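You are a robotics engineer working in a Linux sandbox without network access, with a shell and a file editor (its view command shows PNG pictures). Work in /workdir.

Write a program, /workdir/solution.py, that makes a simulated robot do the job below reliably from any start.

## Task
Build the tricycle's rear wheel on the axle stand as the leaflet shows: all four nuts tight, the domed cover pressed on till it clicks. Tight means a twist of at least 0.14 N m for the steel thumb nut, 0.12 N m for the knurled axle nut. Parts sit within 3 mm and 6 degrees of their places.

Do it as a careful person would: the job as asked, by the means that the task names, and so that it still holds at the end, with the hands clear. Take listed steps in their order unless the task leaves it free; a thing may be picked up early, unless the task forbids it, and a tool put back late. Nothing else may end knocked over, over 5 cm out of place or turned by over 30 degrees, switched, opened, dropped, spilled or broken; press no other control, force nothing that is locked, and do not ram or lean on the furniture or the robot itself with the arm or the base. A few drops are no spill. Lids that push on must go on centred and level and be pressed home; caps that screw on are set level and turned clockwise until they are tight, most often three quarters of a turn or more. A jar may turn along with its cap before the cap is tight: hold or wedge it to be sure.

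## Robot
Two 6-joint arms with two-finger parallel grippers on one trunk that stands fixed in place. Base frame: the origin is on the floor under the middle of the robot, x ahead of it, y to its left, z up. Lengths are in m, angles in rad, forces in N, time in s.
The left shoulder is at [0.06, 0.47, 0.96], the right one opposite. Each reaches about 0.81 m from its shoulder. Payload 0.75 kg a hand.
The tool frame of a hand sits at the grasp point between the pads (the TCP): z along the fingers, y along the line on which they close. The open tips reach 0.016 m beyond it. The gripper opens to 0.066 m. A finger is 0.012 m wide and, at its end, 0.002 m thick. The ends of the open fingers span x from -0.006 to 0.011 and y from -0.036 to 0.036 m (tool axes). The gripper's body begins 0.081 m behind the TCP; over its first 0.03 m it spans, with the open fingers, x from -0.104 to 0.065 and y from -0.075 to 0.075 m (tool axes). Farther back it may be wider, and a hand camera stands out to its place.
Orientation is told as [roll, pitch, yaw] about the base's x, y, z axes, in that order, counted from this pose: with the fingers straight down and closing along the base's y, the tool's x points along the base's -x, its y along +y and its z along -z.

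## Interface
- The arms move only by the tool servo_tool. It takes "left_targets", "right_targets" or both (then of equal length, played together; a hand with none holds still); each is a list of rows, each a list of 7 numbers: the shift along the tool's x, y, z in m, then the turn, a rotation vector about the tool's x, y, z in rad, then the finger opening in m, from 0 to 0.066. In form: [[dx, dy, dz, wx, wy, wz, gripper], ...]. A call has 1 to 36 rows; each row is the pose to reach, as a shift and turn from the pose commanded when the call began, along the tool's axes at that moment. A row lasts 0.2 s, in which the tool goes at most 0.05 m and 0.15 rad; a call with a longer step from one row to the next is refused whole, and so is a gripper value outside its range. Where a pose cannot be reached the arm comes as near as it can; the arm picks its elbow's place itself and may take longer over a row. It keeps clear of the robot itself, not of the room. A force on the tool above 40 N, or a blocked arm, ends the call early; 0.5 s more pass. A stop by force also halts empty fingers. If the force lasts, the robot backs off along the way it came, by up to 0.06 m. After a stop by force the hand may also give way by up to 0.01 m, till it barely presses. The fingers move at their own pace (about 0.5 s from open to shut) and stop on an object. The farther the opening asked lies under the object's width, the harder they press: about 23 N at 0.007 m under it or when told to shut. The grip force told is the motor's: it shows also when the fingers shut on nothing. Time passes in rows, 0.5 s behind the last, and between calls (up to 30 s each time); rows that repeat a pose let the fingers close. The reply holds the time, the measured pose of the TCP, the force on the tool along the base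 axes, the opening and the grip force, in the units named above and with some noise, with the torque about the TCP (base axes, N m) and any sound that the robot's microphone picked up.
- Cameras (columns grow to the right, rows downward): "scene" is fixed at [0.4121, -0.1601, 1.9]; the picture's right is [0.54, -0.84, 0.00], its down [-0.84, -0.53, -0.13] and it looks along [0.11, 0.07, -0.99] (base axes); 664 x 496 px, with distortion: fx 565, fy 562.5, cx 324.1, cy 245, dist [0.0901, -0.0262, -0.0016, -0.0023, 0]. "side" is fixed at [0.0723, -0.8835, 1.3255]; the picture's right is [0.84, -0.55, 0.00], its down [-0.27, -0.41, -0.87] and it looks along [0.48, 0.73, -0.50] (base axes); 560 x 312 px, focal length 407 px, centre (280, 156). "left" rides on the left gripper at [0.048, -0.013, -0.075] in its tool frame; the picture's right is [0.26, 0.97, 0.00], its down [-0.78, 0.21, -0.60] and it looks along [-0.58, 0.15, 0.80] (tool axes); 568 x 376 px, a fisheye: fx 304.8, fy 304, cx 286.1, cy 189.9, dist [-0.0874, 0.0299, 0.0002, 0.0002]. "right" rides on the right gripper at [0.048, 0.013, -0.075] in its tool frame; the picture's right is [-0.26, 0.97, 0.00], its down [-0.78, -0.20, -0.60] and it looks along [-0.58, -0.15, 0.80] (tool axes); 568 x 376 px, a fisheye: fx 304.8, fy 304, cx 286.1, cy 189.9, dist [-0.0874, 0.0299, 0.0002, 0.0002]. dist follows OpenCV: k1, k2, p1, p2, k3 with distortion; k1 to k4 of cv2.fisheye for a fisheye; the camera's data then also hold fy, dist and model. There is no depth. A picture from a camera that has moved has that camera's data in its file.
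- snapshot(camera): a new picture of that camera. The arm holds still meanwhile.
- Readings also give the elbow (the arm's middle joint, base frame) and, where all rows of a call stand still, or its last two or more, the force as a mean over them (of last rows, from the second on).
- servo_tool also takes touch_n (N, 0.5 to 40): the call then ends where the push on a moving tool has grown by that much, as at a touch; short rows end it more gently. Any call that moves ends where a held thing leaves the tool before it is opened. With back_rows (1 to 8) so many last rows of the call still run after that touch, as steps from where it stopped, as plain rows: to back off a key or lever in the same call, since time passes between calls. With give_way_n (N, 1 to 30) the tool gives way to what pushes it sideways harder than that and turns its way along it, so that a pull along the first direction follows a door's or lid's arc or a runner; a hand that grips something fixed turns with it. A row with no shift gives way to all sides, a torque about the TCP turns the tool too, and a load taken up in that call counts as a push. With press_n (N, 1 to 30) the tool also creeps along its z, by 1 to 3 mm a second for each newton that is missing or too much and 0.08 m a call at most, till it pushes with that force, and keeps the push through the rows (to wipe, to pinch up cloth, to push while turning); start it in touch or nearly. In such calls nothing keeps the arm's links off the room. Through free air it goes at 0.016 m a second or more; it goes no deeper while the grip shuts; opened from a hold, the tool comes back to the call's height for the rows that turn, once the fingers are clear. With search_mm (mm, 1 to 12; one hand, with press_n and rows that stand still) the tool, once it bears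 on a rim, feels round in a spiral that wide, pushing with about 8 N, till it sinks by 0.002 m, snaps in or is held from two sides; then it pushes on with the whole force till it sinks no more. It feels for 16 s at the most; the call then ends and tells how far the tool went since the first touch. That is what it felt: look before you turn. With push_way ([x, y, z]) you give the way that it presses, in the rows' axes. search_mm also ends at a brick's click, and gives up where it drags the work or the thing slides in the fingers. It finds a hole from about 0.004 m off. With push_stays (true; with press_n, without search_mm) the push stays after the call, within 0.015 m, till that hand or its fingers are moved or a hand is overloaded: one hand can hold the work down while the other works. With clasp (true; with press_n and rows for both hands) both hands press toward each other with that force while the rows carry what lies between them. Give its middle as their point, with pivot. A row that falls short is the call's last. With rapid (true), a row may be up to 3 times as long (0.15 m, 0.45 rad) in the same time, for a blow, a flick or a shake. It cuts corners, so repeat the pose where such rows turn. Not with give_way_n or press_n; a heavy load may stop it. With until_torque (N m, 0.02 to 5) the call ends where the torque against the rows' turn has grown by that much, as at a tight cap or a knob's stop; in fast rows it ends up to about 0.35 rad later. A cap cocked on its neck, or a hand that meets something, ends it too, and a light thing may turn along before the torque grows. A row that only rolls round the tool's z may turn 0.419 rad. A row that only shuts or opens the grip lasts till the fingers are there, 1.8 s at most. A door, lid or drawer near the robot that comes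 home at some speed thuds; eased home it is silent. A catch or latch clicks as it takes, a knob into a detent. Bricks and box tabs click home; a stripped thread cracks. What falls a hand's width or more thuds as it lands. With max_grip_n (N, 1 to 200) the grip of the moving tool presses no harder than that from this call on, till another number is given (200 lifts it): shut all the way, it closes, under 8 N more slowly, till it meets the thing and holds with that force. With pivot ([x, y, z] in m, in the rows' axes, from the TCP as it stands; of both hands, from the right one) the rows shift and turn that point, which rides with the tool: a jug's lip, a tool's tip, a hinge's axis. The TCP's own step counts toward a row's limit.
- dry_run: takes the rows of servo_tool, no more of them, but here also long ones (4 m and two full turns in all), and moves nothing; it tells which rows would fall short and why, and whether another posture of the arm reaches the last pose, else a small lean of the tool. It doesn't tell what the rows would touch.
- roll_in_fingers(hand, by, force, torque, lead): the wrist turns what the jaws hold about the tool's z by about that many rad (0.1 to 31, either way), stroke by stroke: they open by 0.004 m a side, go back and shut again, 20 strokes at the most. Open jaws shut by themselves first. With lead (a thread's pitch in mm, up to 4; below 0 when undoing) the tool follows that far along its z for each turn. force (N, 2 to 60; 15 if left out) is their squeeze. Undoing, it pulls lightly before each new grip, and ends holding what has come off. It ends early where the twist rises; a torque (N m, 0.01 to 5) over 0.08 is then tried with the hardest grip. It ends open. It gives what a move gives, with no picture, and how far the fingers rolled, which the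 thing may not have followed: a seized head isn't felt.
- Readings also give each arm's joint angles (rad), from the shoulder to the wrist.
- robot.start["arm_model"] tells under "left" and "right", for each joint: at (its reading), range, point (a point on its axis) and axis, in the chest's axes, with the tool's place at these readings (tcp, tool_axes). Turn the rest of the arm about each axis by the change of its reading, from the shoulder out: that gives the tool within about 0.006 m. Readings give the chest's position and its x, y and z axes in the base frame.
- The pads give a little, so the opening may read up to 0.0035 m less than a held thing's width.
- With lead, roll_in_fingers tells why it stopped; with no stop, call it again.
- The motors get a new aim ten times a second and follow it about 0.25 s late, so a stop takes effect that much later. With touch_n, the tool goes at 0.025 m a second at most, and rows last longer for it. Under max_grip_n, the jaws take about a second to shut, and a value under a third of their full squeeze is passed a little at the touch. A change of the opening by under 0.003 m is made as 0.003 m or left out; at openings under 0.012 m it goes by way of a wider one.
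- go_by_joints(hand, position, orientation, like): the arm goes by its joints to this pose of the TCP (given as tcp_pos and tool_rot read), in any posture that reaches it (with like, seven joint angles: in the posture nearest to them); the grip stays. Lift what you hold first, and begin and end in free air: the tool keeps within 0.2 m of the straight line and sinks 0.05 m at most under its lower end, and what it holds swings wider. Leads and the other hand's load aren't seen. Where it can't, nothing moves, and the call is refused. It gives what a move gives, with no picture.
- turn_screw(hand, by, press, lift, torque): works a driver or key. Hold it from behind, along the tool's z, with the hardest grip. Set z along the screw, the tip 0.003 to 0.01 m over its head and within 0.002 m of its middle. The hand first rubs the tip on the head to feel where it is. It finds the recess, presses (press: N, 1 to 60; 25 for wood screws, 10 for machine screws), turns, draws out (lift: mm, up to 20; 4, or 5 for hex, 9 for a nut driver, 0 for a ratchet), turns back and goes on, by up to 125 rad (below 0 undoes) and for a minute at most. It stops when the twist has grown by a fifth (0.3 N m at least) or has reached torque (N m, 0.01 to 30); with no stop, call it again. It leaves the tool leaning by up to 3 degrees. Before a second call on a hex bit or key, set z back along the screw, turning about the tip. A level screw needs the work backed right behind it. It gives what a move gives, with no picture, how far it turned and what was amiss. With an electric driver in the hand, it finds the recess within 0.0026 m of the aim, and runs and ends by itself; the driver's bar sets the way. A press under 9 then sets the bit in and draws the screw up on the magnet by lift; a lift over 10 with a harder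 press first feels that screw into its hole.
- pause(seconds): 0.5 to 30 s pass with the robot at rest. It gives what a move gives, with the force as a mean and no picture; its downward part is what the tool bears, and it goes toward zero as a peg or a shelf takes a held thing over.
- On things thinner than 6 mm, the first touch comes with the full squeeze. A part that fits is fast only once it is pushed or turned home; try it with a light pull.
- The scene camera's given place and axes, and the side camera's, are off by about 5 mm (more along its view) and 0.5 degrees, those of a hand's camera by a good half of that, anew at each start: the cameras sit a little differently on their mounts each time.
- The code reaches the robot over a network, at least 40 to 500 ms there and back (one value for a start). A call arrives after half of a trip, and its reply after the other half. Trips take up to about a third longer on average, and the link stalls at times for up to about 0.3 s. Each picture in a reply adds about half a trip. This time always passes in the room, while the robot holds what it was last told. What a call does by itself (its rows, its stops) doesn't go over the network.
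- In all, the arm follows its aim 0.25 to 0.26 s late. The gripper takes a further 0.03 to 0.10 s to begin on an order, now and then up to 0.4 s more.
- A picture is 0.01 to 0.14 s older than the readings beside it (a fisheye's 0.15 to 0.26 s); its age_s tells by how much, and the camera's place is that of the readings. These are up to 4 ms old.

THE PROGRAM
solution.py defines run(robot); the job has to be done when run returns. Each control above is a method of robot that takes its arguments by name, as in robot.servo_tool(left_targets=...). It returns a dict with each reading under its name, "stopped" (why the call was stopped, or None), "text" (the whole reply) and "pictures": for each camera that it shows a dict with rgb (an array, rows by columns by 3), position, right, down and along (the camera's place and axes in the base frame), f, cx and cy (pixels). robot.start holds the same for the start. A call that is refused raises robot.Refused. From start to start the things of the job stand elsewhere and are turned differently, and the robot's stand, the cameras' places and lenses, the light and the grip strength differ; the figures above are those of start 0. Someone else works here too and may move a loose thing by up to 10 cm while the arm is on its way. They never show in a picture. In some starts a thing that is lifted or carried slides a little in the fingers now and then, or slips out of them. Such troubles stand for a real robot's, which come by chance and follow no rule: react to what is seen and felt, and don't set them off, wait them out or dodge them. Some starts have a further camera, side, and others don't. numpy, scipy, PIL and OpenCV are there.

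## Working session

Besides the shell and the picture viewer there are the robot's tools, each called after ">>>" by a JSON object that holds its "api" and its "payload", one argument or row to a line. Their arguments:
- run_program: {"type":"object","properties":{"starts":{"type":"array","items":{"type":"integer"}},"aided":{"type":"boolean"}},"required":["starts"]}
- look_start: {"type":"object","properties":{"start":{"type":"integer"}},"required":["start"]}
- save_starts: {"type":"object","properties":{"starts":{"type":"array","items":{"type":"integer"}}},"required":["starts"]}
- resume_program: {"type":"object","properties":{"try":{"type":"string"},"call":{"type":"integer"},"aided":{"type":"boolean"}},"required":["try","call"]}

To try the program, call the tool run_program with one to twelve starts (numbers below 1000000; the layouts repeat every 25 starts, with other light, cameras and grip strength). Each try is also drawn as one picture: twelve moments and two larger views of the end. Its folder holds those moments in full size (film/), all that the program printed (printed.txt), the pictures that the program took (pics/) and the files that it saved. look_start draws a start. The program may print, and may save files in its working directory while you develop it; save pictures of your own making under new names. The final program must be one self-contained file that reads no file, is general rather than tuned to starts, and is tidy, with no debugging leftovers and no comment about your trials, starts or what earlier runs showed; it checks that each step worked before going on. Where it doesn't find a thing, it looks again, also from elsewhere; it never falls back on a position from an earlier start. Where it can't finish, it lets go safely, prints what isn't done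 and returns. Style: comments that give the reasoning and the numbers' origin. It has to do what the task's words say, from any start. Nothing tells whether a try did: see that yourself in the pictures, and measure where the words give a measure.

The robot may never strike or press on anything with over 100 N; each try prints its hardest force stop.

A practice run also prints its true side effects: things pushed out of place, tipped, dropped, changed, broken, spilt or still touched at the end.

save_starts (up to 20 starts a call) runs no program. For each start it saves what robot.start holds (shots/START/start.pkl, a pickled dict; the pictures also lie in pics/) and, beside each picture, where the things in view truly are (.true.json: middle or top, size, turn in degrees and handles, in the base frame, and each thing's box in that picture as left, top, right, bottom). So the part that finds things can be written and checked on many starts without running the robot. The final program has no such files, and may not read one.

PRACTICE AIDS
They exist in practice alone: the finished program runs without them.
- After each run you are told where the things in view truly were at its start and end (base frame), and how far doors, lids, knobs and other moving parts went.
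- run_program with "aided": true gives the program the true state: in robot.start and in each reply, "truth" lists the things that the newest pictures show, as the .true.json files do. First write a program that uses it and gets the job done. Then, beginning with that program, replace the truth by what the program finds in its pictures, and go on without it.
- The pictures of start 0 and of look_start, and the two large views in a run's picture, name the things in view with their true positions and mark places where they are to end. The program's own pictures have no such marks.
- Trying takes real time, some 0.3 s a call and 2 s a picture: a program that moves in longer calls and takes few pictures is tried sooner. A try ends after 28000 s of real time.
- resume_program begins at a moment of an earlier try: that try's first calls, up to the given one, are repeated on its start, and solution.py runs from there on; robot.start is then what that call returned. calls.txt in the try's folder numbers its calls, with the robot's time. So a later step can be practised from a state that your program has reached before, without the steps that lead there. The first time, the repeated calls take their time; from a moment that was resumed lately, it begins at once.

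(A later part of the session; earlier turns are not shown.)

```bash
cd /workdir; cat src/h_job.py
```

```text
# ------------------------------------------------------------ building the wheel

ORDER = ("collar", "studded disc", "tyre", "drilled disc", "thumb nut", "thumb nut", "thumb nut",
         "bush", "washer", "axle nut", "cover")     # as on the leaflet
# Height of each part's underside over the board, in mm, from the stack of the parts' sizes: where it
# meets what it goes on, where it is far enough on to slide down by itself, where it then sits, where it ends.
MEETS, GUIDED, SITS, HOME = (dict(zip(dict.fromkeys(ORDER), heights)) for heights in np.array([
    (92.8, 83.8, 24.3, 24.3), (92.8, 83.8, 36.3, 36.3), (48.5, 44.5, 39.4, 39.4), (67.7, 58.7, 50.3, 50.3),
    (64, 61.2, 58.3, 53.3), (92.8, 83.8, 58.3, 58.3), (92.8, 83.8, 76.3, 76.3), (92.8, 91, 89.3, 81.8),
    (95, 86.4, 83.4, 82.3)]).T * MM)
NUTS = {"thumb nut": (0.8 * MM, 0.14), "axle nut": (1.25 * MM, 0.12)}     # pitch (M5, M8), twist asked
SEATED = 2.2 * MM       # the task allows 3 mm; a picture gives a height to about 0.7 mm
# Studs are told by their angle from the side of the wheel that is nearest to the right shoulder.
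IN_REACH = 66 * DEG     # a nut can be set on a stud this far round
QUICK = 0.42            # rad a row, in the strokes that run a free nut down
WORK_ANGLE = 8 * DEG    # here the hand can swing round a thumb nut without meeting the axle


class Job(Handler):
    """Builds the wheel. A seat is a part's pose in the wheel's frame, so it follows stand and wheel."""

    def __init__(self, robot):
        super().__init__(robot)
        self.thumb_nuts = []    # the seats of those that are tight

    def start(self):
        for arm in self.arms:
            known = arm.calibrate_mount(self.robot.start["pictures"][arm.side])
            self.rest(arm)
            if not known and not arm.calibrate_mount(self.picture(arm.side)):
                print(f"The {arm.side} fingers don't show clearly; going by the camera's given place.")
        cameras = ["scene"] * 2 + ["side"] * ("side" in self.robot.start["pictures"])
        if not any(self.find_board(self.picture(camera)) for camera in cameras):
            raise Trouble("the board with the axle stand is nowhere to be seen")
        self.survey()
        self.make_room()

    def make_room(self):
        """Small parts that lie close behind the stand are moved while a hand can still get at them."""
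        for kind in [body.kind for body in self.loose if body.kind in SMALL and self.screened(body.middle)]:
            try:
                part = self.locate(kind)
                _, arm, held = max(self.first_grasps(part, False), key=lambda way: way[0], default=(0, None, None))
                if arm:
                    self.pick(arm, part, held)
            except Trouble as trouble:
                print(f"Left for later: {trouble}.")
                self.recover()
            self.empty_hands()

    def picture(self, camera):
        return self.robot.snapshot(camera=camera)["pictures"][camera]

    # Seats.

    def on_wheel(self, seat, height):
        """Where a part is that is lined up with its seat, with its underside at that height."""
        return Body(seat.kind, np.r_[seat.p[:2], height], seat.R).borne_by(self.wheel.p, self.wheel.R)

    def angle_of(self, seat):
        return wrap(azimuth_of(self.wheel.R @ seat.p) - azimuth_of(self.right.shoulder - self.axle))

    def free_studs(self):
        seats = [Body("thumb nut", np.r_[stud * MM, 0]) for stud in STUDS]
        return [seat for seat in seats if all(norm((seat.p - nut.p)[:2]) > 0.01 for nut in self.thumb_nuts)]

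    def seats(self, kind):
        """All the ways in which a part may sit."""
        places = [np.zeros(3)]
        if kind == "thumb nut":
            places = [seat.p for seat in self.free_studs() if abs(self.angle_of(seat)) < IN_REACH + 10 * DEG]
        return [Body(kind, place + UP * SITS[kind], turn(UP * spin))
                for place in places for spin in (SPINS[::12] if kind == "drilled disc" else SPINS)]

    # Putting a part on.

    def hand_at(self, seat, height):
        part = self.on_wheel(seat, height)
        return hand_for(self.right.held, part.p, part.R)

    def height(self):
        """Of the held part's underside over the board."""
        return self.held(self.right)[0].p[2] - self.axle[2]

    def line_up(self, seat):
        """Bring the held part to just over its seat, correcting by eye on the way down."""
        arm, meets = self.right, MEETS[seat.kind]
        if self.height() < meets + 3 * MM and norm((self.held(arm)[0].p - self.on_wheel(seat, 0).p)[:2]) < 0.01:
            arm.rise(meets + 6 * MM - self.height(), rest=2)
        else:
            self.cross_to(arm, *self.hand_at(seat, CROSSING))
        for gap in np.array([7, 3, 3, 3]) * MM:
            self.check_hold(arm)
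            p, R = self.hand_at(seat, meets + gap)
            tolerance = np.array([0.6, 0.6, 1.8]) * MM
            if gap < 5 * MM and norm((arm.pose()[0] - p) / tolerance) < 1.6:
                break
            arm.settle(p, R, tolerance, 5, 0.008)

    def wiggle(self, seat, radius):
        """Stir the held part round its seat under a light push (4 N), so that it finds its way on."""
        arm, height, path = self.right, self.height() - 6 * MM, []
        for share in np.arange(1, 17) / 16:
            shift = radius * np.sin(np.pi * share) * heading(4 * np.pi * share)
            spin = radius / STUD_CIRCLE * np.sin(2 * np.pi * share) * (seat.kind == "drilled disc")
            part = self.on_wheel(seat, height)
            path.append(arm.solve(*hand_for(arm.held, part.p + shift, turn(UP * spin) @ part.R)))
        arm.follow(path, rest=2, free=False)

    def slide_on(self, seat):
        """Lower the held part in steps so short that the soft arm presses 7 N at most if it catches."""
        arm, sits, radii = self.right, SITS[seat.kind], [2.5 * MM, 1.5 * MM]
        while self.height() > sits + 1.5 * MM:
            goal = max(self.height() - 10 * MM, sits - 3 * MM)
            arm.move(*self.hand_at(seat, goal), 0.004, rest=2, free=False)
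            if self.height() > max(goal + 4 * MM, sits + 1.5 * MM):
                if not radii:
                    break
                self.wiggle(seat, radii.pop())

    def put_on(self, seat):
        """Put the held part on its seat and let go of it."""
        arm, kind = self.right, seat.kind
        for _ in range(3):
            self.line_up(seat)
            arm.sounds = ""
            self.slide_on(seat)
            self.check_hold(arm)
            if self.height() < GUIDED[kind]:
                break
        else:
            arm.rise(MEETS[kind] + 0.01 - self.height())
            self.set_down(arm)
            raise Mishap(f"the {kind} would not go on")
        if kind in NUTS:    # a short twist starts the thread
            place = self.on_wheel(seat, self.height() - 1 * MM).p
            self.glide(arm.held, place, bearing(arm.pose()[1]) - 15 * DEG, free=False)
        if kind == "cover":
            self.press((8, 12, 16))
        self.let_go(arm, kind)

    # Nuts and cover.

    def turned_to(self, seat, angle, height):
        """Reckon with the wheel turned so that a stud is at that angle; gives the seat's place then."""
        if seat.kind == "thumb nut":
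            self.wheel.R = turn(UP * (angle - self.angle_of(seat))) @ self.wheel.R
        return self.on_wheel(seat, height).p

    def hand_on(self, held, place, azimuth):
        """The hand's pose on an upright part at that place, facing that way."""
        return hand_for(held, place, turn(UP * (azimuth - bearing(held.R.T))))

    def sweep(self, held, place, most):
        """The widest clockwise swing that the hand has round a nut: its merit, first and last azimuth."""
        azimuths = azimuth_of(place - self.right.shoulder) + np.linspace(most, -most, 19)
        eases = np.array([self.ease(self.right, *self.hand_on(held, place, azimuth), GRIPS[held.kind][0] + SPARE,
                                    rise=0.01) for azimuth in azimuths])
        best = (0,) + (bearing(self.right.pose()[1]),) * 2
        for free, run in itertools.groupby(range(19), key=lambda i: eases[i] > 0.03):
            run = list(run)
            first, last = azimuths[run[0]], azimuths[run[-1]]
            best = max(best, (free * (first - last + 0.5 * eases[run].mean()), first, last), key=lambda way: way[0])
        return best

    def glide(self, held, place, azimuth, **options):
        """Swing the hand about a nut's axis, while the nut goes round the axle to `place`."""
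        arm, middle = self.right, pinched(held)
        (p0, R0), (p1, R1) = arm.pose(), self.hand_on(held, place, azimuth)
        swung = wrap(bearing(R1) - bearing(R0))
        lean = rotvec(turn(-UP * swung) @ R1 @ R0.T)
        start, end = p0 + R0 @ middle - self.axle, p1 + R1 @ middle - self.axle
        round_axle = wrap(azimuth_of(end) - azimuth_of(start)) * (held.kind == "thumb nut")
        end, path, step = turn(-UP * round_axle) @ end, [], QUICK if options.get("rapid") else 0.125
        for s in eased(int(max(abs(swung), abs(round_axle), norm(lean)) / step) + 1):
            R = turn(UP * swung * s) @ turn(lean * s) @ R0
            path.append(arm.solve(self.axle + turn(UP * round_axle * s) @ (start + (end - start) * s) - R @ middle, R))
        return arm.follow(path, **options)

    def stroke(self, held, place, azimuth, lead, **options):
        """A glide that is aimed off by `lead`, which takes up half of each miss.

        Quick strokes tend to end a millimetre or two to one side, which would walk the stand away.
        """
        done = self.glide(held, place + lead, azimuth, **options)
        if done and options["rapid"]:
            p, R = self.right.pose()
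            lead[:2] = np.clip(lead + 0.5 * (self.hand_on(held, place, bearing(R))[0] - p), -3 * MM, 3 * MM)[:2]
        return done

    def come_round(self, held, seat, height, azimuth):
        """Bring the open fingers down round a nut that is on its seat."""
        arm = self.right
        arm.opening = GRIPS[seat.kind][0] + SPARE
        self.cross_to(arm, *self.hand_on(held, self.on_wheel(seat, height + 25 * MM).p, azimuth))
        self.look(arm, *([] if seat in self.thumb_nuts else [self.on_wheel(seat, height)]))
        for over, step in ((16 * MM, 0.012), (0, 0.006)):
            arm.settle(*self.hand_on(held, self.on_wheel(seat, height + over).p, azimuth), 1.5 * MM, 3, step)

    def turn_wheel(self, seat, height, by):
        """Turn the wheel by a thumb nut, hand and wheel as one."""
        arm, start = self.right, self.on_wheel(seat, height).p
        end, outward = self.axle + turn(UP * by) @ (start - self.axle), azimuth_of(start - arm.shoulder)

        def ease(held, azimuth):
            return min(self.ease(arm, *self.hand_on(held, start, azimuth), GRIPS[seat.kind][0] + SPARE),
                       arm.slack(*self.hand_on(held, end, azimuth + by)) / 0.3)

        held, azimuth = max(itertools.product([grasp(seat.kind, 0, slant) for slant in SLANTS],
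                                              outward - by / 2 + np.arange(-30, 31, 10) * DEG),
                            key=lambda way: ease(*way))
        self.come_round(held, seat, height, azimuth)
        self.close_on(arm, seat.kind)
        self.glide(held, end, azimuth + by - 3 * DEG, free=False)     # any twist left over tightens
        self.let_go_of_nut(held, seat)
        self.look(arm)

    def bring_free_stud(self):
        for _ in range(4):
            free = min(map(self.angle_of, self.free_studs()), key=abs)
            if abs(free) < IN_REACH:
                return
            seat = min(self.thumb_nuts, key=lambda seat: abs(self.angle_of(seat)))
            angle = self.angle_of(seat)
            goal = np.clip(angle - free + np.sign(free) * 50 * DEG, -72 * DEG, 72 * DEG)
            self.turn_wheel(seat, HOME["thumb nut"], goal - angle)
        raise Trouble("the wheel does not turn to a free stud")

    def let_go_of_nut(self, held, seat):
        """The hand tells where the nut has got to, and with it the wheel."""
        p, R = self.right.pose()
        self.turned_to(seat, self.angle_of(held.borne_by(p, R).within(self.wheel.p, self.wheel.R)), 0)
        self.let_go(self.right, seat.kind)

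    def screw(self, seat, height):
        """Run a nut down stroke by stroke and tighten it."""
        arm, kind = self.right, seat.kind
        (pitch, twist), home, width = NUTS[kind], HOME[kind], GRIPS[kind][0]
        if kind == "thumb nut" and abs(self.angle_of(seat) - WORK_ANGLE) > 15 * DEG:
            self.turn_wheel(seat, height, WORK_ANGLE - self.angle_of(seat))
        place = self.on_wheel(seat, home).p
        _, first, last, held = max(((*self.sweep(held, place, 45 * DEG), held)
                                    for held in (grasp(kind, 0, slant) for slant in SLANTS)), key=lambda way: way[0])
        if first - last < 20 * DEG:
            raise Trouble(f"there is no room to turn the {kind}")
        self.come_round(held, seat, height, first)
        # A free nut takes under 0.07 N m and is run down quickly. Once it bears, two slow strokes go well
        # beyond the twist asked, or until the fingers slip; more follow until one shows that twist.
        advance, firm, leads = pitch * (first - last) / (2 * np.pi), 0, np.zeros((2, 3))
        for count in range(int(1.4 * (height - home + 1 * MM) / advance) + 18):
            height = max(height - advance, home)
            place = self.turned_to(seat, WORK_ANGLE, height)
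            limit = (0.07, 0.2, 0.2, twist, twist, twist, twist)[firm % 7]
            bears = not self.stroke(held, place - UP * 0.7 * MM, last, leads[0], free=False, opening=0,
                                    rapid=not firm, until_torque=limit)
            self.check_grip(arm, kind)
            if bears and firm == 14:
                print(f"The {kind} is as tight as the fingers get it, but they slip before that twist shows.")
            if bears and (limit == twist or firm == 14):
                return self.let_go_of_nut(held, seat)
            firm += firm % 7 > 0 or bears
            if firm:
                leads[:] = 0
                arm.push(0)
            # A nut that bears drags the wheel round; fingers that open less bring it back.
            self.stroke(held, place, first, leads[1], opening=width + (SPARE / 2 if firm else SPARE), rapid=True)
            if count % 5 == 4 and not firm:
                nut = self.gauge(self.look(arm, self.on_wheel(seat, height)), seat)
                height = np.clip((height + nut.p[2] - self.axle[2]) / 2, home, SITS[kind]) if nut else height
            arm.settle(*self.hand_on(held, self.turned_to(seat, WORK_ANGLE, height), first), 2.5 * MM, 4, 0.006)
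        arm.rise(HOVER)
        raise Mishap(f"the {kind} does not get tight")

    def press(self, forces):
        """Push straight down, harder and harder, until the cover clicks."""
        for force in forces:
            if not self.clicked():
                self.right.push(-UP * force)

    def clicked(self):
        return "snap" in self.right.sounds or "click" in self.right.sounds

    def press_dome(self, seat):
        """Where the fingers slid on the cover's wall, their shut tips press on its top."""
        arm, top = self.right, self.on_wheel(seat, SITS["cover"] + HEIGHT["cover"]).p
        outward = azimuth_of(top - arm.shoulder)
        ways = [leaning(outward, slant) for slant in SLANTS]
        R = max(ways, key=lambda R: min(arm.slack(top + UP * 0.03 - R @ PINCH, R), 0.15) - 0.1 * R[2, 2])
        tip = TIP_CORNERS[(TIP_CORNERS @ R[2]).argmin()]
        arm.opening = 0
        self.cross_to(arm, top + UP * 25 * MM - R @ tip, R)
        arm.settle(top + UP * 3 * MM - R @ tip, R, 1.5 * MM, 3, 0.008)
        arm.move(top - UP * 3 * MM - R @ tip, R, 0.003, free=False)
        self.press((10, 15, 20, 25, 30))
        self.let_go(arm, "cover")

    # Checking.

    def gauge(self, view, seat):
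        """The part as the view shows it, anywhere on its way down to its seat; None if it isn't there."""
        others = self.things()
        parts = [self.on_wheel(seat, height) for height in np.arange(HOME[seat.kind], MEETS[seat.kind] + 2 * MM, 0.7 * MM)]
        # Its play and the view's error add up to about 2 mm.
        parts.sort(key=lambda part: -shifted_to_edges(view, view.edges(), part, 2.1 * MM, 0.7 * MM, others))
        for part in parts[:4]:
            if part.kind == "studded disc":     # it may have spun on its way down
                spun_to_edges(view, part, others, np.arange(-60, 60, 1.5) * DEG)
            fit([view], [expect(part, (0.7 * MM, 0.7 * MM, 1.5 * MM), 0.03)], (3, 2, 1.5), others)
        part = max(parts[:4], key=evidence)
        part.views = [view]
        return part if part.seen > 15 and part.match > 0.4 and part.all_round > 0.25 else None

    def seated(self, part):
        return part.p[2] - self.axle[2] < SITS[part.kind] + SEATED and part.tilt < 5 * DEG

    def inspect(self, seat):
        """See where a part is that was let go on its seat. Bad news is checked from two more places."""
        expected, parts = self.on_wheel(seat, SITS[seat.kind]), []
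        for attempt in range(3):
            view = (self.look_at(self.right, expected.middle, 0.12 + RADIUS[seat.kind], 2 * attempt - 2) if attempt
                    else self.look(self.right, expected))
            parts += filter(None, [view and self.gauge(view, seat)])
            part = max(parts, key=lambda part: part.all_round + 0.2 * part.views[0].placed, default=None)
            if part and self.seated(part):
                break
        if part and part.kind == "studded disc":
            self.wheel.R = turn(UP * azimuth_of(part.R[:, 0]))
        return part

    def enter(self, seat):
        """Count a part as built. From now on it is a landmark; the tyre, with its play, only hides."""
        kind, place = seat.kind, np.r_[seat.p[:2], HOME[seat.kind]]
        names = ("tubes",) if kind == "tyre" else ("tubes", "rings", "walls")
        self.stand.shape = self.stand.shape.joined(seat.shape, place, True, names)
        self.wheel.shape = self.wheel.shape.joined(seat.shape, place, False, names)
        self.built.append(kind)
        self.setbacks, self.failed = 0, []
        self.thumb_nuts += [seat] * (kind == "thumb nut")
        alike = sorted((body for body in self.loose if body.kind == kind), key=lambda body: -body.merit)
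        self.loose = [body for body in self.loose if body not in alike[ORDER.count(kind) - self.built.count(kind):]]

    def recover(self):
        """After a mishap: note what has fallen from the fingers, and get them clear."""
        self.setbacks += 1
        for arm in self.arms:
            with contextlib.suppress(Mishap):
                arm.push(0)
            if arm.held and arm.width < GRIPS[arm.held.kind][0] - 6 * MM:
                place, kind, arm.held = self.held(arm)[0].middle, arm.held.kind, None
                self.loose.append(Body(kind, np.r_[place[:2], self.floor(place)]))
            with contextlib.suppress(Mishap):
                if not arm.held:
                    arm.grip(arm.width + SPARE)
                if arm.pose()[0][2] < self.board.p[2] + CROSSING + 0.02:
                    arm.rise(HOVER)

    def mount(self, kind):
        """One part, from finding it to seeing it home; after a mishap, from wherever it then is."""
        seat, fast, tight = None, False, False
        for _ in range(12):
            try:
                holding = self.right.held or self.left.held
                if holding or seat is None:
                    if kind == "thumb nut" and not holding:
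                        self.bring_free_stud()
                    seat = self.take(kind, self.seats(kind))
                    self.put_on(seat)
                clicked = kind == "cover" and self.clicked()
                part = self.inspect(seat)
                height = part.p[2] - self.axle[2] if part else HOME[kind]
                if not (part or fast or clicked):
                    seat = None
                elif not (fast or clicked or self.seated(part)):
                    arm, held = self.choose_grasp(part, self.seats(kind))
                    self.pick(arm, part, held)
                elif kind in NUTS and not (tight and height < HOME[kind] + SEATED):
                    fast = True     # on its thread: from now on it must not be pulled at
                    self.screw(seat, np.clip(height, HOME[kind], SITS[kind]))
                    tight = True
                elif kind == "cover" and not clicked:
                    self.press_dome(seat)
                else:
                    return self.enter(seat)
            except Mishap as mishap:
                print(f"Trying again: {mishap}.")
                self.recover()
        raise Trouble(f"the {kind} could not be fitted")

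    def empty_hands(self):
        for arm, _ in itertools.product(self.arms, range(3)):
            try:
                if arm.held:
                    self.set_down(arm)
            except Mishap:
                self.recover()

    def finish(self):
        """Leave nothing in the hands, and take them out of the way."""
        self.empty_hands()
        for arm in self.arms:
            self.rest(arm)


def run(robot):
    job = Job(robot)
    try:
        job.start()
        for kind in ORDER:
            job.mount(kind)
        print("The wheel is built: four nuts tight, the cover clicked home.")
    except (Trouble, robot.Refused) as trouble:
        print(f"Stopped: {trouble}. Not done: {', '.join(ORDER[len(job.built):])}.")
    try:
        job.finish()
    except (Trouble, robot.Refused) as trouble:
        print(f"The hands could not be cleared: {trouble}.")
```

```bash
cd /workdir; cat src/a_math.py src/d_arm.py
```

```text
import contextlib
import copy
import itertools

import cv2
import numpy as np
from scipy.ndimage import distance_transform_edt
from scipy.spatial.transform import Rotation

MM = 1e-3
DEG = np.pi / 180
UP = np.array([0.0, 0.0, 1.0])
FINGERS_DOWN = np.diag([-1.0, 1.0, -1.0])   # tool axes at roll = pitch = yaw = 0


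# ----------------------------------------------------------------- small maths

def norm(v):
    return float(np.linalg.norm(v))


def unit(v):
    return v / (np.linalg.norm(v, axis=-1, keepdims=True) + 1e-12)


def cross(a, b):
    return a[..., [1, 2, 0]] * b[..., [2, 0, 1]] - a[..., [2, 0, 1]] * b[..., [1, 2, 0]]


def skew(w):
    return np.array([[0, -w[2], w[1]], [w[2], 0, -w[0]], [-w[1], w[0], 0.0]])


def turn(w):
    """Rotation matrix of a rotation vector."""
    angle, K = norm(w), skew(w)
    if angle < 1e-9:
        return np.eye(3) + K
    return np.eye(3) + np.sin(angle) / angle * K + (1 - np.cos(angle)) / angle ** 2 * K @ K


def rotvec(R):
    return Rotation.from_matrix(R).as_rotvec()


def swing(a, b):
    """Smallest rotation that takes direction a to direction b."""
    axis = cross(a, b)
    if norm(axis) < 1e-9:
        axis = 1e-9 * cross(a, np.array([0.6, 0.8, 0.0]))
    return turn(axis / norm(axis) * np.arctan2(norm(axis), a @ b))


def wrap(angle, period=2 * np.pi):
    return (angle + period / 2) % period - period / 2


def heading(azimuth):
    return np.array([np.cos(azimuth), np.sin(azimuth), 0.0])


def azimuth_of(v):
    return float(np.arctan2(v[1], v[0]))


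def bearing(R):
    """The azimuth that a hand faces."""
    return azimuth_of(cross(R[:, 1], UP))


def leaning(azimuth, lean):
    """Tool axes with the fingers leant from straight down towards `azimuth`; they close level."""
    return turn(UP * azimuth) @ turn(np.array([0, -lean, 0.0])) @ FINGERS_DOWN



# ---------------------------------------------------------------------- the arms

class Trouble(Exception):
    """The job can't go on, and why."""


class Mishap(Trouble):
    """A step went wrong, but may be tried again."""


ACROSS = np.array([0.0, 1.0, 0.0])
WIDE_OPEN = 66 * MM
# Joint angles here: waist, upper arm from the upright, elbow bend, forearm roll, wrist pitch, hand
# roll. The bounds keep off the stops, the straight elbow and the straight wrist, where it would flip.
LOWEST = np.array([-2.0, -1.0, 0.28, -2.6, 0.3, -2.8])
HIGHEST = np.array([2.0, 1.36, 2.7, 2.6, 2.1, 2.8])
RESERVE = np.array([0, 0.06, 0.12, 0, 0.15, 0])     # what they leave for a part that is otherwise out of reach
BASE_FRONT, BASE_TOP = 0.195, 0.83      # of the robot's own base, as far as dry runs let a hand come
# Each joint is a spring between its aim and its angle, with dry friction. The figures are fitted to
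# the readings of free moves and pushes; "lever" is that of the hand's weight about the joint, in m.
STIFFNESS = np.array([72, 265, 227, 10.4, 37, 10.4])            # N m per rad
FRICTION = np.array([5.8, 2, 2, 1.6, 2, 4]) * 1e-3              # rad that a moving joint trails its aim
FRICTION_PER_LEVER = np.array([0, 23, 21, 26, 9, 0]) * 1e-3     # and more under load
SAG_PER_LEVER = np.array([0, 43, 36, 69, 23, 0]) * 1e-3
SCATTER = np.array([1, 3, 3, 2.5, 2.5, 3]) * 1e-3               # of where a joint comes to rest
JITTER = 0.8 * MM                                               # and of the place that the motors aim for
# What sets the true hand apart from the read one, with its usual size: the joints' zeros, the shift
# and turn of the arm's foot against the bench, and the shift and turn of the camera on the hand.
ERROR_SIZES = np.array([0.015] * 3 + [0.04] * 3 + [0.010] * 3 + [0.010] * 3 + [0.0025] * 3 + [0.004] * 3)


class Arm:
    """One arm: its kinematics, what its pictures have told of its errors, and its moves."""

    def __init__(self, robot, side):
        self.robot, self.side = robot, side
        model = robot.start["arm_model"][side]
        point = np.array(model["point"])
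        self.shoulder = point[1] + robot.start["chest position"]
        self.links = [norm(point[3] - point[1]), norm(point[5] - point[3]), norm(model["tcp"] - point[5])]
        self.errors, self.error_cov = np.zeros(18), np.diag(ERROR_SIZES ** 2)
        self.sounds = ""
        self.read(robot.start)
        self.opening, self.friction = WIDE_OPEN, FRICTION.copy()
        # Rows count from the commanded pose, which no reading tells; `aim` is the estimate of it.
        # The doubt is that of its shift and turn, and of each joint's friction.
        self.doubt = np.diag(np.r_[np.zeros(6), 0.3 * (FRICTION + 0.3 * FRICTION_PER_LEVER)] ** 2)
        self.guess_aim()
        self.mounts = []                        # the camera in the tool frame, as the readings give it
        self.cast = None                        # the camera's tint
        self.held = None                        # the part in the fingers, in the tool frame

    # Kinematics as read.

    def chain(self, q):
        """TCP, tool axes and the 6 x 6 Jacobian at the joint angles q."""
        p, R, points, axes = self.shoulder, np.eye(3), [], []
        upper, fore, hand = self.links
        for angle, axis, length in zip(q, (UP, ACROSS, ACROSS, UP, ACROSS, UP), (0, upper, fore, 0, hand, 0)):
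            points.append(p)
            axes.append(R @ axis)
            R = R @ turn(axis * angle)
            p = p + R[:, 2] * length
        axes = np.array(axes)
        return p, R, np.vstack([cross(axes, p - np.array(points)).T, axes.T])

    def angles(self, p, R):
        upper, fore, hand = self.links
        wrist = p - R[:, 2] * hand - self.shoulder
        bend = np.arccos(np.clip((wrist @ wrist - upper ** 2 - fore ** 2) / (2 * upper * fore), -1, 1))
        waist = azimuth_of(wrist)
        lift = (np.arctan2(norm(wrist[:2]), wrist[2])
                - np.arctan2(fore * np.sin(bend), upper + fore * np.cos(bend)))
        W = (turn(UP * waist) @ turn(ACROSS * (lift + bend))).T @ R
        return np.array([waist, lift, bend, np.arctan2(W[1, 2], W[0, 2]), np.arccos(np.clip(W[2, 2], -1, 1)),
                         np.arctan2(W[2, 1], -W[2, 0])])

    def read(self, reply):
        R = Rotation.from_euler("xyz", reply[self.side + "_tool_rot"]).as_matrix() @ FINGERS_DOWN
        self.q = self.angles(np.array(reply[self.side + "_tcp_pos"]), R)
        self.width = reply[self.side + "_gripper_width"]
        self.sounds += reply.get("heard") or ""

    # Kinematics as calibrated.

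    def pose(self, q=None):
        """Where the hand truly is, in the bench's frame."""
        p, R, _ = self.chain((self.q if q is None else q) + self.errors[:6])
        foot = turn(self.errors[9:12])
        return self.shoulder + self.errors[6:9] + foot @ (p - self.shoulder), foot @ R

    def solve(self, p, R):
        foot = turn(self.errors[9:12])
        return self.angles(self.shoulder + (p - self.shoulder - self.errors[6:9]) @ foot,
                           foot.T @ R) - self.errors[:6]

    def slack(self, p, R, stretch=False):
        """How far (rad) the joint nearest to its bound is inside it; below 0 the pose is out of reach."""
        q = self.solve(p, R)
        return (np.minimum(q - LOWEST, HIGHEST - q) + stretch * RESERVE).min()

    def base_gap(self, p, R):
        """From the hand at this pose to the robot's base, which the arm avoids by its own readings."""
        if p[0] > BASE_FRONT + 0.2 or p[2] > BASE_TOP + 0.1:
            return np.inf
        p, R, _ = self.chain(self.solve(p, R))
        X = p + hand_points(WIDE_OPEN) @ R.T
        return np.maximum(X[:, 0] - BASE_FRONT, X[:, 2] - BASE_TOP).min()

    def mount(self):
        p, R = (np.mean(values, 0) for values in zip(*self.mounts))
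        return p, Rotation.from_matrix(R).as_matrix()

    def camera(self, q):
        """The camera's true pose, and how it changes (shift, turn) with each of the errors."""
        p, R = self.pose(q)
        offset, axes = self.mount()
        eye = p + R @ (offset + self.errors[12:15])
        joints = self.chain(q + self.errors[:6])[2]
        J = np.zeros((6, 18))
        J[:, :6] = np.vstack([joints[:3] - skew(eye - p) @ joints[3:], joints[3:]])
        J[:, 6:12] = np.block([[np.eye(3), -skew(eye - self.shoulder)], [np.zeros((3, 3)), np.eye(3)]])
        J[:, 12:] = np.kron(np.eye(2), R)
        return eye, R @ turn(self.errors[15:]) @ axes, J

    def hand_in(self, view):
        """The hand's pose when the view was taken, from the camera's."""
        offset, axes = self.mount()
        R = view.R @ (turn(self.errors[15:]) @ axes).T
        return view.p - R @ (offset + self.errors[12:15]), R

    def calibrate_mount(self, picture):
        """The fingers show where the camera sits on the hand."""
        view = self.view_of(picture)
        view.hidden = View(picture).hidden
        offset, axes = self.mount()
        view.p, view.R = offset, axes
        fingers = [Body(f"finger {s}", ACROSS * s * self.width / 2) for s in (1, -1)]
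        edges = [visible_edges(view, finger) for finger in fingers]
        points = np.vstack([finger.p + edge[0] for finger, edge in zip(fingers, edges)])
        shifts = np.mgrid[-8:8.1:0.8, -7:7.1:0.8, -9:9.1:1.5].reshape(3, -1).T * MM
        score = edge_agreement(view, edge_map(view, 1.5), view.project(points - shifts[:, None]),
                               np.vstack([edge[2] for edge in edges]))
        expect(view, ERROR_SIZES[12], ERROR_SIZES[15])
        view.p = offset + shifts[score.argmax()]
        fit([view], fingers, (5, 4, 3, 2, 1.5))
        if view.match < 0.7:
            return False
        self.errors[12:] = np.r_[view.p - offset, rotvec(view.R @ axes.T)]
        self.error_cov[12:, 12:] = view.cov + np.diag([0.3 * MM] * 3 + [0.001] * 3) ** 2
        return True

    def view_of(self, picture):
        """The picture as a View at the calibrated pose, with the fingers masked out."""
        view = View(picture, 1.0 if self.cast is None else self.cast)
        p, R, _ = self.chain(self.q)
        self.mounts.append(((view.p - p) @ R, R.T @ view.R))
        offset, axes = self.mount()
        R = view.R @ axes.T
        view.q = self.q = self.angles(view.p - R @ offset, R)     # the picture has the newest reading
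        # The joints creep and flex a little between pictures, so old pictures slowly lose weight.
        self.error_cov[6:12, 6:12] += np.diag([0.3 * MM] * 3 + [0.0004] * 3) ** 2
        self.expect_view(view)
        p, R = self.pose()
        mask = np.zeros(view.hidden.shape, np.uint8)
        share = np.linspace(0, 1, 5)[:, None, None, None]     # straight edges bend in a fisheye
        for side in (1, -1):
            for piece in FINGER:
                corners = (piece + ACROSS * self.width / 2) * (1, side, 1)
                points = (corners[:, None] * share + corners * (1 - share)).reshape(-1, 3)
                cv2.fillConvexPoly(mask, cv2.convexHull(view.project(p + points @ R.T).astype(np.int32)), 1)
        view.hidden |= cv2.dilate(mask, np.ones((7, 7))) > 0
        return view

    def expect_view(self, view):
        """Set a view to the camera's calibrated pose, free to move by as much as that is in doubt."""
        view.p, view.R, J = self.camera(view.q)
        view.cov = J @ self.error_cov @ J.T + np.diag([0.15 * MM] * 3 + [0.0006] * 3) ** 2
        view.prior, view.placed = (view.p.copy(), view.R.copy(), np.linalg.inv(view.cov)), False
        return view.prior

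    def snapshot(self):
        picture = self.robot.snapshot(camera=self.side)["pictures"][self.side]
        if self.cast is None:       # the first picture is a wide one, with the table in it
            self.cast = colour_cast(picture)
        return self.view_of(picture)

    def learn(self, view, prior):
        """Kalman step: take the view's fitted pose into the errors."""
        p, R, information = prior
        gain = self.error_cov @ self.camera(view.q)[2].T @ information
        self.errors += gain @ np.r_[view.p - p, rotvec(view.R @ R.T)]
        self.error_cov -= gain @ (np.linalg.inv(information) - view.cov) @ gain.T

    # The commanded pose.

    def lead(self, q, way):
        """How far the aim is ahead of joints that slide up (way 1) or down (-1) in angle, or hang free (0)."""
        lever = -self.chain(q)[2][2]
        return way * np.maximum(self.friction + FRICTION_PER_LEVER * np.abs(lever), 5e-4) - SAG_PER_LEVER * lever

    def aim_change(self):
        """How the joints' aims change with a shift of the commanded pose and a turn about the shoulder."""
        p, _, J = self.chain(self.aim)
        return np.linalg.solve(J, np.block([[np.eye(3), -skew(p - self.shoulder)], [np.zeros((3, 3)), np.eye(3)]]))

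    def guess_aim(self):
        """Start afresh: the aim lies somewhere within each joint's friction."""
        self.aim = self.q + self.lead(self.q, 0)
        band = np.linalg.solve(self.aim_change(), np.diag(self.lead(self.q, 1) - self.lead(self.q, 0)))
        self.doubt[:6], self.doubt[:, :6] = 0, 0
        self.doubt[:6, :6] = band @ band.T

    def track_aim(self, miss, way, far):
        """Kalman step after a free move `far` long: where the joints came to rest tells of aim and friction."""
        self.doubt += np.diag([0.15 * MM + 0.02 * far] * 3 + [2e-4 + 0.02 * far] * 3 + [1e-4] * 6) ** 2
        H = np.c_[self.aim_change(), -np.diag(way)]
        noise = np.diag(SCATTER / np.maximum(np.abs(way), 0.05)) ** 2   # a joint that stood still tells nothing
        noise += JITTER ** 2 * H[:, :3] @ H[:, :3].T
        gain = self.doubt @ H.T @ np.linalg.inv(H @ self.doubt @ H.T + noise)
        change = gain @ np.clip(miss, -0.04, 0.04)
        self.aim = self.aim + H[:, :6] @ change[:6]
        self.friction = np.clip(self.friction + change[6:], FRICTION - 0.005, FRICTION + 0.005)
        self.doubt -= gain @ H @ self.doubt

    # Moves.

    def rows_between(self, start, end, pace):
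        """Joint aims from `start` to `end`, in steps a tenth under the 0.05 m and 0.15 rad that a row may go."""
        for n in itertools.count(1):
            rows = np.linspace(start, end, n + 1)
            poses = [self.chain(row) for row in rows]
            if all(norm(p1 - p0) < 0.044 * pace and norm(rotvec(R0.T @ R1)) < 0.138 * pace
                   for (p0, R0, _), (p1, R1, _) in zip(poses, poses[1:])):
                return list(rows[1:])

    def send(self, aims, **options):
        """Play these joint aims as rows. False if `until_torque` ended it."""
        rows = [row for start, end in zip([self.aim] + aims, aims)
                for row in self.rows_between(start, end, 3 if options.get("rapid") else 1)]
        while rows:
            part, rows = rows[:36], rows[36:]
            p0, R0, _ = self.chain(self.aim)
            targets = [[*((p - p0) @ R0).tolist(), *rotvec(R0.T @ R).tolist(), float(self.opening)]
                       for p, R, _ in map(self.chain, part)]
            try:
                reply = self.robot.servo_tool(**{self.side + "_targets": targets}, **options)
            except self.robot.Refused as refusal:
                raise Mishap(f"a move was refused ({refusal})")
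            self.read(reply)
            stop = reply["stopped"] or ("out of reach" in reply["text"] and "the arm fell short of its aim")
            if stop:
                self.guess_aim()    # a stop sets the commanded pose anew
                if "torque grew" in stop:
                    return False
                raise Mishap(stop)
            self.aim = part[-1]
        return True

    def follow(self, path, rest=1, free=True, opening=None, **options):
        """Take the joints along `path`, leading each by its friction.

        `rest`: rows to stand still at the end. `free`: nothing is touched. With an `opening`, the
        fingers go there before the arm moves.
        """
        start, last, way, aims = self.pose()[0], self.q, np.zeros(6), []
        if opening is not None:
            self.opening, aims = opening, [self.aim]
        for q in path:
            # A joint with no way to go is aimed at the middle of its friction, where jitter moves it least.
            way += np.minimum(np.abs(q - last) / 0.003, 1) * (np.sign(q - last) - way)
            aims.append(q + self.lead(q, way))
            last = q
        if not self.send(aims + aims[-1:] * rest, **options):
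            return False
        if free and rest:
            self.track_aim(self.q - last, way, norm(self.pose()[0] - start))
        return True

    def push(self, force):
        """Lean on what the hand touches with this force (N); with none, take all strain off it."""
        torques = self.chain(self.q)[2][:3].T @ (force * np.ones(3))
        aim = self.q + self.lead(self.q, np.clip(torques / 0.1, -1, 1)) + torques / STIFFNESS
        self.send([self.aim + (aim - self.aim) * share for share in (0.35, 0.7, 1, 1)])

    def line(self, p, R, step=0.03, start=None):
        """Joint angles along the straight way to a pose, eased at both ends."""
        p0, R0 = start or self.pose()
        w = rotvec(R @ R0.T)
        n = int(max(norm(p - p0) / step, norm(w) / 0.1)) + 1
        return [self.solve(p0 + (p - p0) * s, turn(w * s) @ R0) for s in eased(n)]

    def move(self, p, R, step=0.03, **options):
        return self.follow(self.line(p, R, step), **options)

    def arc(self, start, end, step=0.04):
        """A long way: straight in the joints, which never takes the wrist through its flip."""
        (p0, R0), (p1, R1) = self.pose(start), self.pose(end)
        n = int(max(norm(p1 - p0) / step, norm(rotvec(R1 @ R0.T)) / 0.11, np.abs(end - start).max() / 0.2)) + 1
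        return [start + (end - start) * s for s in eased(n)]

    def settle(self, p, R, tolerance, tries, step):
        """Go to a pose and correct until the TCP is within `tolerance` (m; one, or one per axis)."""
        for tried in range(tries):
            if norm((self.pose()[0] - p) / tolerance) < 1 + 0.15 * tried:
                break
            self.move(p, R, step, rest=2)

    def rise(self, height, rest=0):
        p, R = self.pose()
        self.move(p + UP * height, R, 0.012, rest=rest)

    def grip(self, opening):
        self.opening = float(np.clip(opening, 0, WIDE_OPEN))
        self.send([self.aim])


def eased(n):
    """Shares of a way in about n steps; longer ways get short first and last steps against sway."""
    steps = np.ones(n) if n < 3 else np.r_[0.4, np.ones(n - 1), 0.4, 0.2]
    return np.cumsum(steps) / steps.sum()
```

```bash
cd /workdir; cat src/f_bench.py
```

```text
# ------------------------------------------------------------- what lies where

WORK_AREA = (0.23, 0.57)    # half sizes, about the board's middle, of where parts are sought


class Bench:
    """The robot's picture of the work place, and the looking that keeps it true."""

    def __init__(self, robot):
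        self.robot = robot
        self.left, self.right = self.arms = [Arm(robot, side) for side in ("left", "right")]
        self.board = self.pegs = None
        self.stand = None       # with all that is built round the axle
        self.wheel = None       # what is built off the axle and can spin about it: studs, holes, thumb nuts
        self.loose, self.built = [], []     # the loose parts; the kinds of the built ones
        self.strange = []       # places where something showed that could not be made out

    @property
    def axle(self):
        return self.stand.p

    def other(self, arm):
        return self.left if arm is self.right else self.right

    def on_board(self, p):
        """How far (m) inside the board's edge a place is, and the way out over the nearest edge."""
        local = (p - self.board.p) @ self.board.R
        inside = BOARD_HALF - np.abs(local[:2])
        i = inside.argmin()
        return inside[i], self.board.R[:, i] * np.sign(local[i])

    def floor(self, p):
        return self.board.p[2] - (BOARD_THICKNESS if self.on_board(p)[0] < 0 else 0)

    def headroom(self, X, margin):
        """Least height of these points over the table, or over the board taken `margin` wider."""
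        local = (X - self.board.p) @ self.board.R
        return (local[:, 2] + BOARD_THICKNESS * (np.abs(local[:, :2]) > BOARD_HALF + margin).any(1)).min()

    def held(self, arm):
        return [arm.held.borne_by(*arm.pose())] if arm.held else []

    def standing(self):
        return [self.stand, self.pegs] + [self.wheel] * ("studded disc" in self.built) + self.loose

    def things(self, but=None):
        return [body for body in self.standing() if body is not but] + self.held(self.left) + self.held(self.right)

    # Room for the hand.

    def clearance(self, arm, p, R, opening, but=None):
        """Least distance from the hand at this pose to the table, the things on it and the robot's base."""
        X = p + hand_points(opening) @ R.T
        ahead, _, up = ((X - self.board.p) @ self.board.R).T
        gap = min(self.headroom(X, 3 * MM) + 6 * MM,    # fingertips may come close; their height is planned apart
                  (0.197 + 0.5 * up - ahead).min(),     # the leaflet leans back from 4 cm behind the board
                  arm.base_gap(p, R) - 4 * MM)
        for body in self.standing():
            if body is not but and norm(body.p - p) < 0.3:
                gap = min(gap, body.shape.distance((X - body.p) @ body.R).min())
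        return gap

    def rest(self, arm):
        """Up and back beside the trunk, clear of the other arm's work and the scene camera's view."""
        p = np.array([0.24, 0.33 * np.sign(arm.shoulder[1]), 0.98])
        if norm(arm.pose()[0] - p) > 0.04:
            self.cross_to(arm, p, leaning(0.5 * azimuth_of(p - arm.shoulder), 0), rest=0)

    def cross_to(self, arm, p, R, rest=2):
        """Go to a pose over everything that stands in the way."""
        here, axes = arm.pose()
        for lift in np.arange(0, 0.2, 0.015):
            level = min(here[2], p[2]) + lift
            over = [np.r_[point[:2], max(point[2], level)] for point in (here, p)]
            start, end = arm.solve(over[0], axes), arm.solve(over[1], R)
            if all(self.clear_way(arm, *arm.pose(q)) for q in arm.arc(start, end, 0.01)[1:-2]):
                break
        up, down = over[0][2] - here[2], over[1][2] - p[2]
        path = arm.line(over[0], axes, min(up / 2.5, 0.03)) if up > 1 * MM else []
        path += arm.arc(start, end)
        # The way down ends gently, or the arm would still be sinking when a picture is taken.
        path += arm.line(p, R, min(down / 2.5, 0.025), (over[1], R)) if down > 1 * MM else []
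        arm.follow(path, rest)

    def clear_way(self, arm, p, R):
        """Whether a hand in passing, and what it holds, keeps a safe distance from everything."""
        if self.stand is None:
            return p[2] > 0.9
        if arm.held:
            kind, axes = arm.held.kind, R @ arm.held.R
            angle = np.arange(24) * np.pi / 12
            ring = RADIUS[kind] * np.c_[np.cos(angle), np.sin(angle), 0 * angle]
            X = p + R @ arm.held.p + np.vstack([ring * s for s in (0, 0.25, 0.5, 0.75, 1)]) @ axes.T
            if X[:, 2].min() < self.board.p[2] + 0.012 or any(
                    body.shape.distance((X - body.p) @ body.R).min() < 0.013
                    for body in self.standing()):
                return False
        openings = (arm.width, max(arm.width, arm.opening))     # the fingers may open on the way
        return p[2] > self.board.p[2] + 0.035 and all(self.clearance(arm, p, R, width) > 0.018 for width in openings)

    # Looking.

    def look(self, arm, *hiders):
        """A picture from the hand, its pose fitted to the board, the stand and the wheel so far."""
        view = arm.snapshot()
        self.place(arm, view, hiders)
        return view

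    def place(self, arm, view, hiders=()):
        """Fit the view to the landmarks; if they lie on its edges, the arm learns from that."""
        cov, hiders, trials = arm.error_cov, list(hiders) + self.held(self.left) + self.held(self.right), []
        # The stand is loose on the board, and a hand at work on it may shift it.
        near = norm((arm.pose(view.q)[0] - self.axle)[:2]) < 0.12
        for lost in (0, 0.3):       # the second time as if the arm's errors had changed by that share
            arm.error_cov = cov + np.diag(np.r_[lost * ERROR_SIZES[:12], np.zeros(6)]) ** 2
            view.assumed = arm.expect_view(view), arm.error_cov
            starts = [copy.copy(view)]
            if np.trace(view.cov[3:, 3:]) > (0.25 * DEG) ** 2:  # enough to take one edge for its neighbour
                starts.append(copy.copy(view))
                align_by_wood(starts[-1], self.board, self.standing() + hiders)
            best = max((self.fitted(start, hiders, near) for start in starts), key=evidence)
            trials.append((evidence(best, lost / 10), best))
            if near and any(mark.seen > 20 and mark.match < 0.6 for mark in (best.stand, best.wheel)):
                for start in (view, best):
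                    trial = copy.copy(view)
                    trial.p, trial.R = start.p, start.R
                    trials.append((evidence(self.fitted(trial, hiders, near, True), lost / 10 + 0.01), trial))
            best = max(trials, key=lambda trial: trial[0])[1]
            if best.match > 0.5:
                break
        # A soft picture shows about 0.4 of the outlines; a wrong pose lays under 0.3 on edges.
        if best.seen > 40 and best.match > 0.33:
            view.__dict__.update(best.__dict__, placed=True)
            prior, arm.error_cov = view.assumed
            arm.learn(view, prior)
            self.set_stand(view.stand.p, azimuth_of(view.stand.R[:, 0]), azimuth_of(view.wheel.R[:, 0]))
        else:
            arm.error_cov = cov
            arm.expect_view(view)
            view.prior, view.match, view.seen = None, 0, 0

    def fitted(self, view, hiders, touched, search=False):
        """One try at placing a view, along with the stand and the wheel, which spins at a touch."""
        stand, wheel = view.stand, view.wheel = self.stand.copy(), self.wheel.copy()
        if search:
            shifted_to_edges(view, view.edges(), stand, 10 * MM, 1 * MM, hiders)
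            wheel.p = stand.p
        play = 0.7 * MM if touched else 0.15 * MM
        marks = [self.board, self.pegs, expect(stand, (play, play, 0.05 * MM), 0.0005, play / 0.15)]
        if "studded disc" in self.built:
            if norm(view.p - self.axle) < 0.3:
                spun_to_edges(view, wheel, [stand] + hiders, np.arange(-1, 1.01, 0.025 if search else 0.125)
                              * (60 if search else 12) * DEG)
            marks.append(expect(wheel, (0.7 * MM, 0.7 * MM, 0.3 * MM), 0.004, 0.02))
        # Loose parts tie the pictures together where little else shows, but only loosely.
        near = [body for body in self.loose if norm(body.p - view.p) < 0.3 and body.resting]
        marks += [expect(body.copy(), (1 * MM, 1 * MM, 0.3 * MM), 0.003, 0.02) for body in near]
        fit([view], marks, (4, 3, 2, 1.5), [body for body in self.loose if body not in near] + hiders)
        return view

    def set_stand(self, place, yaw, spin):
        self.stand.p = self.wheel.p = np.r_[place[:2], self.board.p[2]]
        self.stand.R, self.wheel.R = turn(UP * yaw), turn(UP * spin)

    def look_at(self, arm, point, distance, attempt=0):
        """Look at a point from `distance` or a little more, as steeply as the arm can; each attempt from a new side."""
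        leans, turns = (-0.15, 0.05, 0.25, 0.45, 0.65), np.roll((0, 0.3, -0.3, 0.6, -0.6), -attempt)
        # Just short of the fingertips, the picture is free on both sides.
        sight = unit(np.array([-0.42, 0.0, 0.9]))
        outward = azimuth_of(point - arm.shoulder)
        for far, lean, off in itertools.product((distance, distance + 0.03, distance + 0.06), leans, turns):
            R = leaning(0.7 * outward + off, lean)
            p = point - R @ (arm.mount()[0] + far * sight)
            if arm.slack(p, R) > 0.04 and self.clearance(arm, p, R, WIDE_OPEN) > 0.025:
                self.rest(self.other(arm))
                arm.opening = WIDE_OPEN
                self.cross_to(arm, p, R)
                return self.look(arm)
        return None

    def recognise(self, view, place, kinds, least=0.45):
        """The part of one of these kinds that best explains the edges near a place, or None.

        `least`: the share of its outline that has to lie on edges, in every direction.
        """
        others = [body for body in self.things() if body not in self.loose or norm((body.middle - place)[:2]) > 0.02]
        # A lying part is tried at headings so close that its ends move 4 px from one to the next.
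        guesses, step = [], np.clip(4 * norm(place - view.p) / view.focal[0] / (10 * MM), 10 * DEG, 30 * DEG)
        for kind in kinds:
            for body, resting in self.guesses(kind, place, step):
                odds = 1 if body.tilt < 0.01 else 0.85 if body.tilt < 3 else 0.75    # most parts stand upright
                merit = shifted_to_edges(view, view.edges(), body, 12 * MM, 1.5 * MM, others)
                guesses.append((merit * odds, odds, resting, body))
        best, tried = None, []
        for merit, odds, resting, body in sorted(guesses, key=lambda guess: -guess[0]):
            if merit <= 0 or len(tried) == 8 or any(
                    kind == body.kind and axis @ body.axis > 0.95 and norm(middle - body.middle) < 3 * MM
                    for kind, axis, middle in tried):
                continue
            tried.append((body.kind, body.axis, body.middle))
            self.refine(body, [view], resting, others, (4, 3, 2, 1.5))
            if body.kind.endswith("disc"):
                spun_to_edges(view, body, others, np.arange(-60, 60, 1.5) * DEG)
                self.refine(body, [view], resting, others, (2, 1.5))
            body.merit = (body.all_round - least + 0.1) * body.seen * odds
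            outline = body.p + body.shape.outline(UP, 2 * MM)[0] @ body.R.T
            sunk = not resting and self.headroom(outline, -2 * MM) < -2.5 * MM
            if (body.seen > 15 and body.all_round > least and not sunk and colour_fits(view, body)
                    and (best is None or body.merit > best.merit)):
                best = body
        return best

    def guesses(self, kind, place, step):
        """The ways in which a part may lie at a place, each with whether it stands flat."""
        inside, outward = self.on_board(place)
        top, radius, half = self.board.p[2], RADIUS[kind], HEIGHT[kind] / 2
        floors = [z for z, there in ((top, inside > -0.012), (top - BOARD_THICKNESS, inside < 0.012 - radius)) if there]
        poses = [(floor + half, UP, True) for floor in floors]
        if kind == "washer":
            poses.append((top + PEG_SHOULDER + half, UP, True))
        if kind in ("thumb nut", "bush"):
            poses += [(floor + half, -UP, True) for floor in floors]
        if kind in SMALL and radius < 0.015:
            full = np.pi if kind in EITHER_WAY_UP else 2 * np.pi
            # Of two like ends, the top is the one that fell outwards, off the board.
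            ways = azimuth_of(outward) + np.arange(-full / 2, full / 2, step)
            poses += [(floor + radius, heading(way), False) for floor in floors for way in ways]
        if -radius - 0.012 < inside < 0.014:    # over half off the board, resting on its edge
            for tilt in (np.arcsin(min(BOARD_THICKNESS / (share * radius), 0.7)) for share in (1, 1.7)):
                poses.append((top - BOARD_THICKNESS + radius * np.sin(tilt) + half * np.cos(tilt),
                              UP * np.cos(tilt) + outward * np.sin(tilt), False))
        for z, axis, resting in poses:
            yield Body(kind, np.r_[place[:2], z] - axis * half, swing(UP, axis)), resting

    def refine(self, body, views, resting, others, reaches=(3, 2, 1.5), steady=False):
        """Fit a loose part; one that stands flat keeps its height and stays level."""
        spin = 0.1 if body.kind.endswith("disc") else 0.01
        if resting or steady:
            expect(body, (0.01, 0.01, 0.4 * MM if resting else 1 * MM), 0.005, spin)
        else:
            expect(body, (0.01, 0.01, 2 * MM), 0.2)
        fit(views, [body], reaches, others)
        body.resting = resting

    def note(self, body):
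        """Enter a part that was seen, unless a clearer sighting speaks against it."""
        rivals = [old for old in self.loose if norm(old.middle - body.middle) < 0.018]
        left = COUNT.get(body.kind, 1) - self.built.count(body.kind)
        alike = sorted((old for old in self.loose if old.kind == body.kind and old not in rivals),
                       key=lambda old: -old.merit)
        rivals += alike[max(left - 1, 0):]
        if left and all(body.merit > old.merit for old in rivals):
            self.loose = [old for old in self.loose if old not in rivals] + [body]
            self.strange += [old.middle for old in rivals]
        else:
            self.strange.append(body.middle)

    def doubtful(self):
        """The places where something showed that no known part accounts for."""
        self.strange = [place for i, place in enumerate(self.strange)
                        if all(norm((place - other)[:2]) > 0.02 for other in self.strange[:i])
                        and all(norm((place - body.middle)[:2]) > RADIUS[body.kind] + 0.008 for body in self.loose)]
        return self.strange

    def missing(self):
        return 11 - len(self.loose + self.built) - sum(bool(arm.held) for arm in self.arms)

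    def nearer_arm(self, place):
        return self.right if norm((place - self.right.shoulder)[:2]) < 0.72 else self.left

    def spot_small(self, view):
        """Note all small parts that a hand's picture shows."""
        plane = Body("board", self.board.p + UP * 0.01, self.board.R)
        for score, place in blobs(view, plane, WORK_AREA):
            around = place + np.array([(0, 0, 0), (1, 0, 0), (-1, 0, 0), (0, 1, 0), (0, -1, 0)]) * 6 * MM
            if not any(body.shape.blocks((around - body.p) @ body.R, (view.p - body.p) @ body.R).sum() > 3
                       for body in self.things() if body.kind not in SMALL):
                body = self.recognise(view, place, SMALL)
                if body:
                    self.note(body)
                elif score > 0.17:
                    self.strange.append(place)

    def spot_big(self, view, kinds=BIG):
        plane = Body("board", self.board.p + UP * 0.012, self.board.R)
        for group in (("tyre",), ("studded disc", "drilled disc")):
            for _, place in colour_places(view, group[0], plane, WORK_AREA) if set(group) & set(kinds) else ():
                body = norm((place - self.axle)[:2]) > 0.1 and self.recognise(view, place, group)
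                if body:
                    self.note(body)

    def survey(self):
        """Look over the whole board with both hands, and from other places while parts are missing."""
        self.strange = []
        for x, shift in ((-0.09, 0), (-0.03, 0.08), (-0.12, -0.08)):
            for arm, stations in ((self.right, (0.03, -0.15, -0.33)), (self.left, (0.16, 0.34))):
                views = [self.look_at(arm, self.board.p + self.board.R @ (x, shift + y, 0), 0.3) for y in stations]
                for view in filter(None, views):
                    self.place(arm, view)   # again, with what the later pictures have taught
                    if view.placed:
                        self.spot_big(view)
                        self.spot_small(view)
            for place in sorted(self.doubtful(), key=lambda place: -self.on_board(place)[0])[:4]:
                view = self.missing() and self.look_at(self.nearer_arm(place), place, 0.15)
                if view and view.placed:
                    self.spot_small(view)
            if not self.missing():
                return

    def find_board(self, picture):
        """Fit the board and the stand to a fixed camera's picture; they then define the bench's frame."""
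        view = View(picture, colour_cast(picture))
        reach = Body("board", (0.55, 0, 0.75))     # the area before the robot, at the height of a table
        _, place, yaw = max(((*best, yaw) for yaw in np.arange(-30, 31, 3) * DEG
                             for best in colour_places(view, "board", reach, (0.55, 0.9), yaw)[:1]),
                            key=lambda found: found[0], default=(0, None, 0))
        if place is None:
            return False
        fixture = Body("fixture", place, turn(UP * yaw))
        shifted_to_edges(view, view.edges(), fixture, 0.03, 0.003)
        fit([view], [expect(fixture, (0.02, 0.02, 0.005), 0.002, 0.05)], (8, 5, 3, 2, 1.5))
        # The board is level, which the camera's given pose misses by a little.
        fixture.R = turn(UP * azimuth_of(fixture.R[:, 0]))
        fit([expect(view, 0.008, 0.7 * DEG)], [expect(fixture, (0.01, 0.01, 1e-5), 1e-4, 0.05)], (3, 2, 1.5))
        if fixture.all_round < 0.4:
            return False
        self.board, self.pegs, self.stand, self.wheel = (
            Body(kind, place).borne_by(fixture.p, fixture.R)
            for kind, place in (("board", np.zeros(3)), ("pegs", PEG), ("stand", AXLE), ("wheel", AXLE)))
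        self.spot_big(view)
        return True
```

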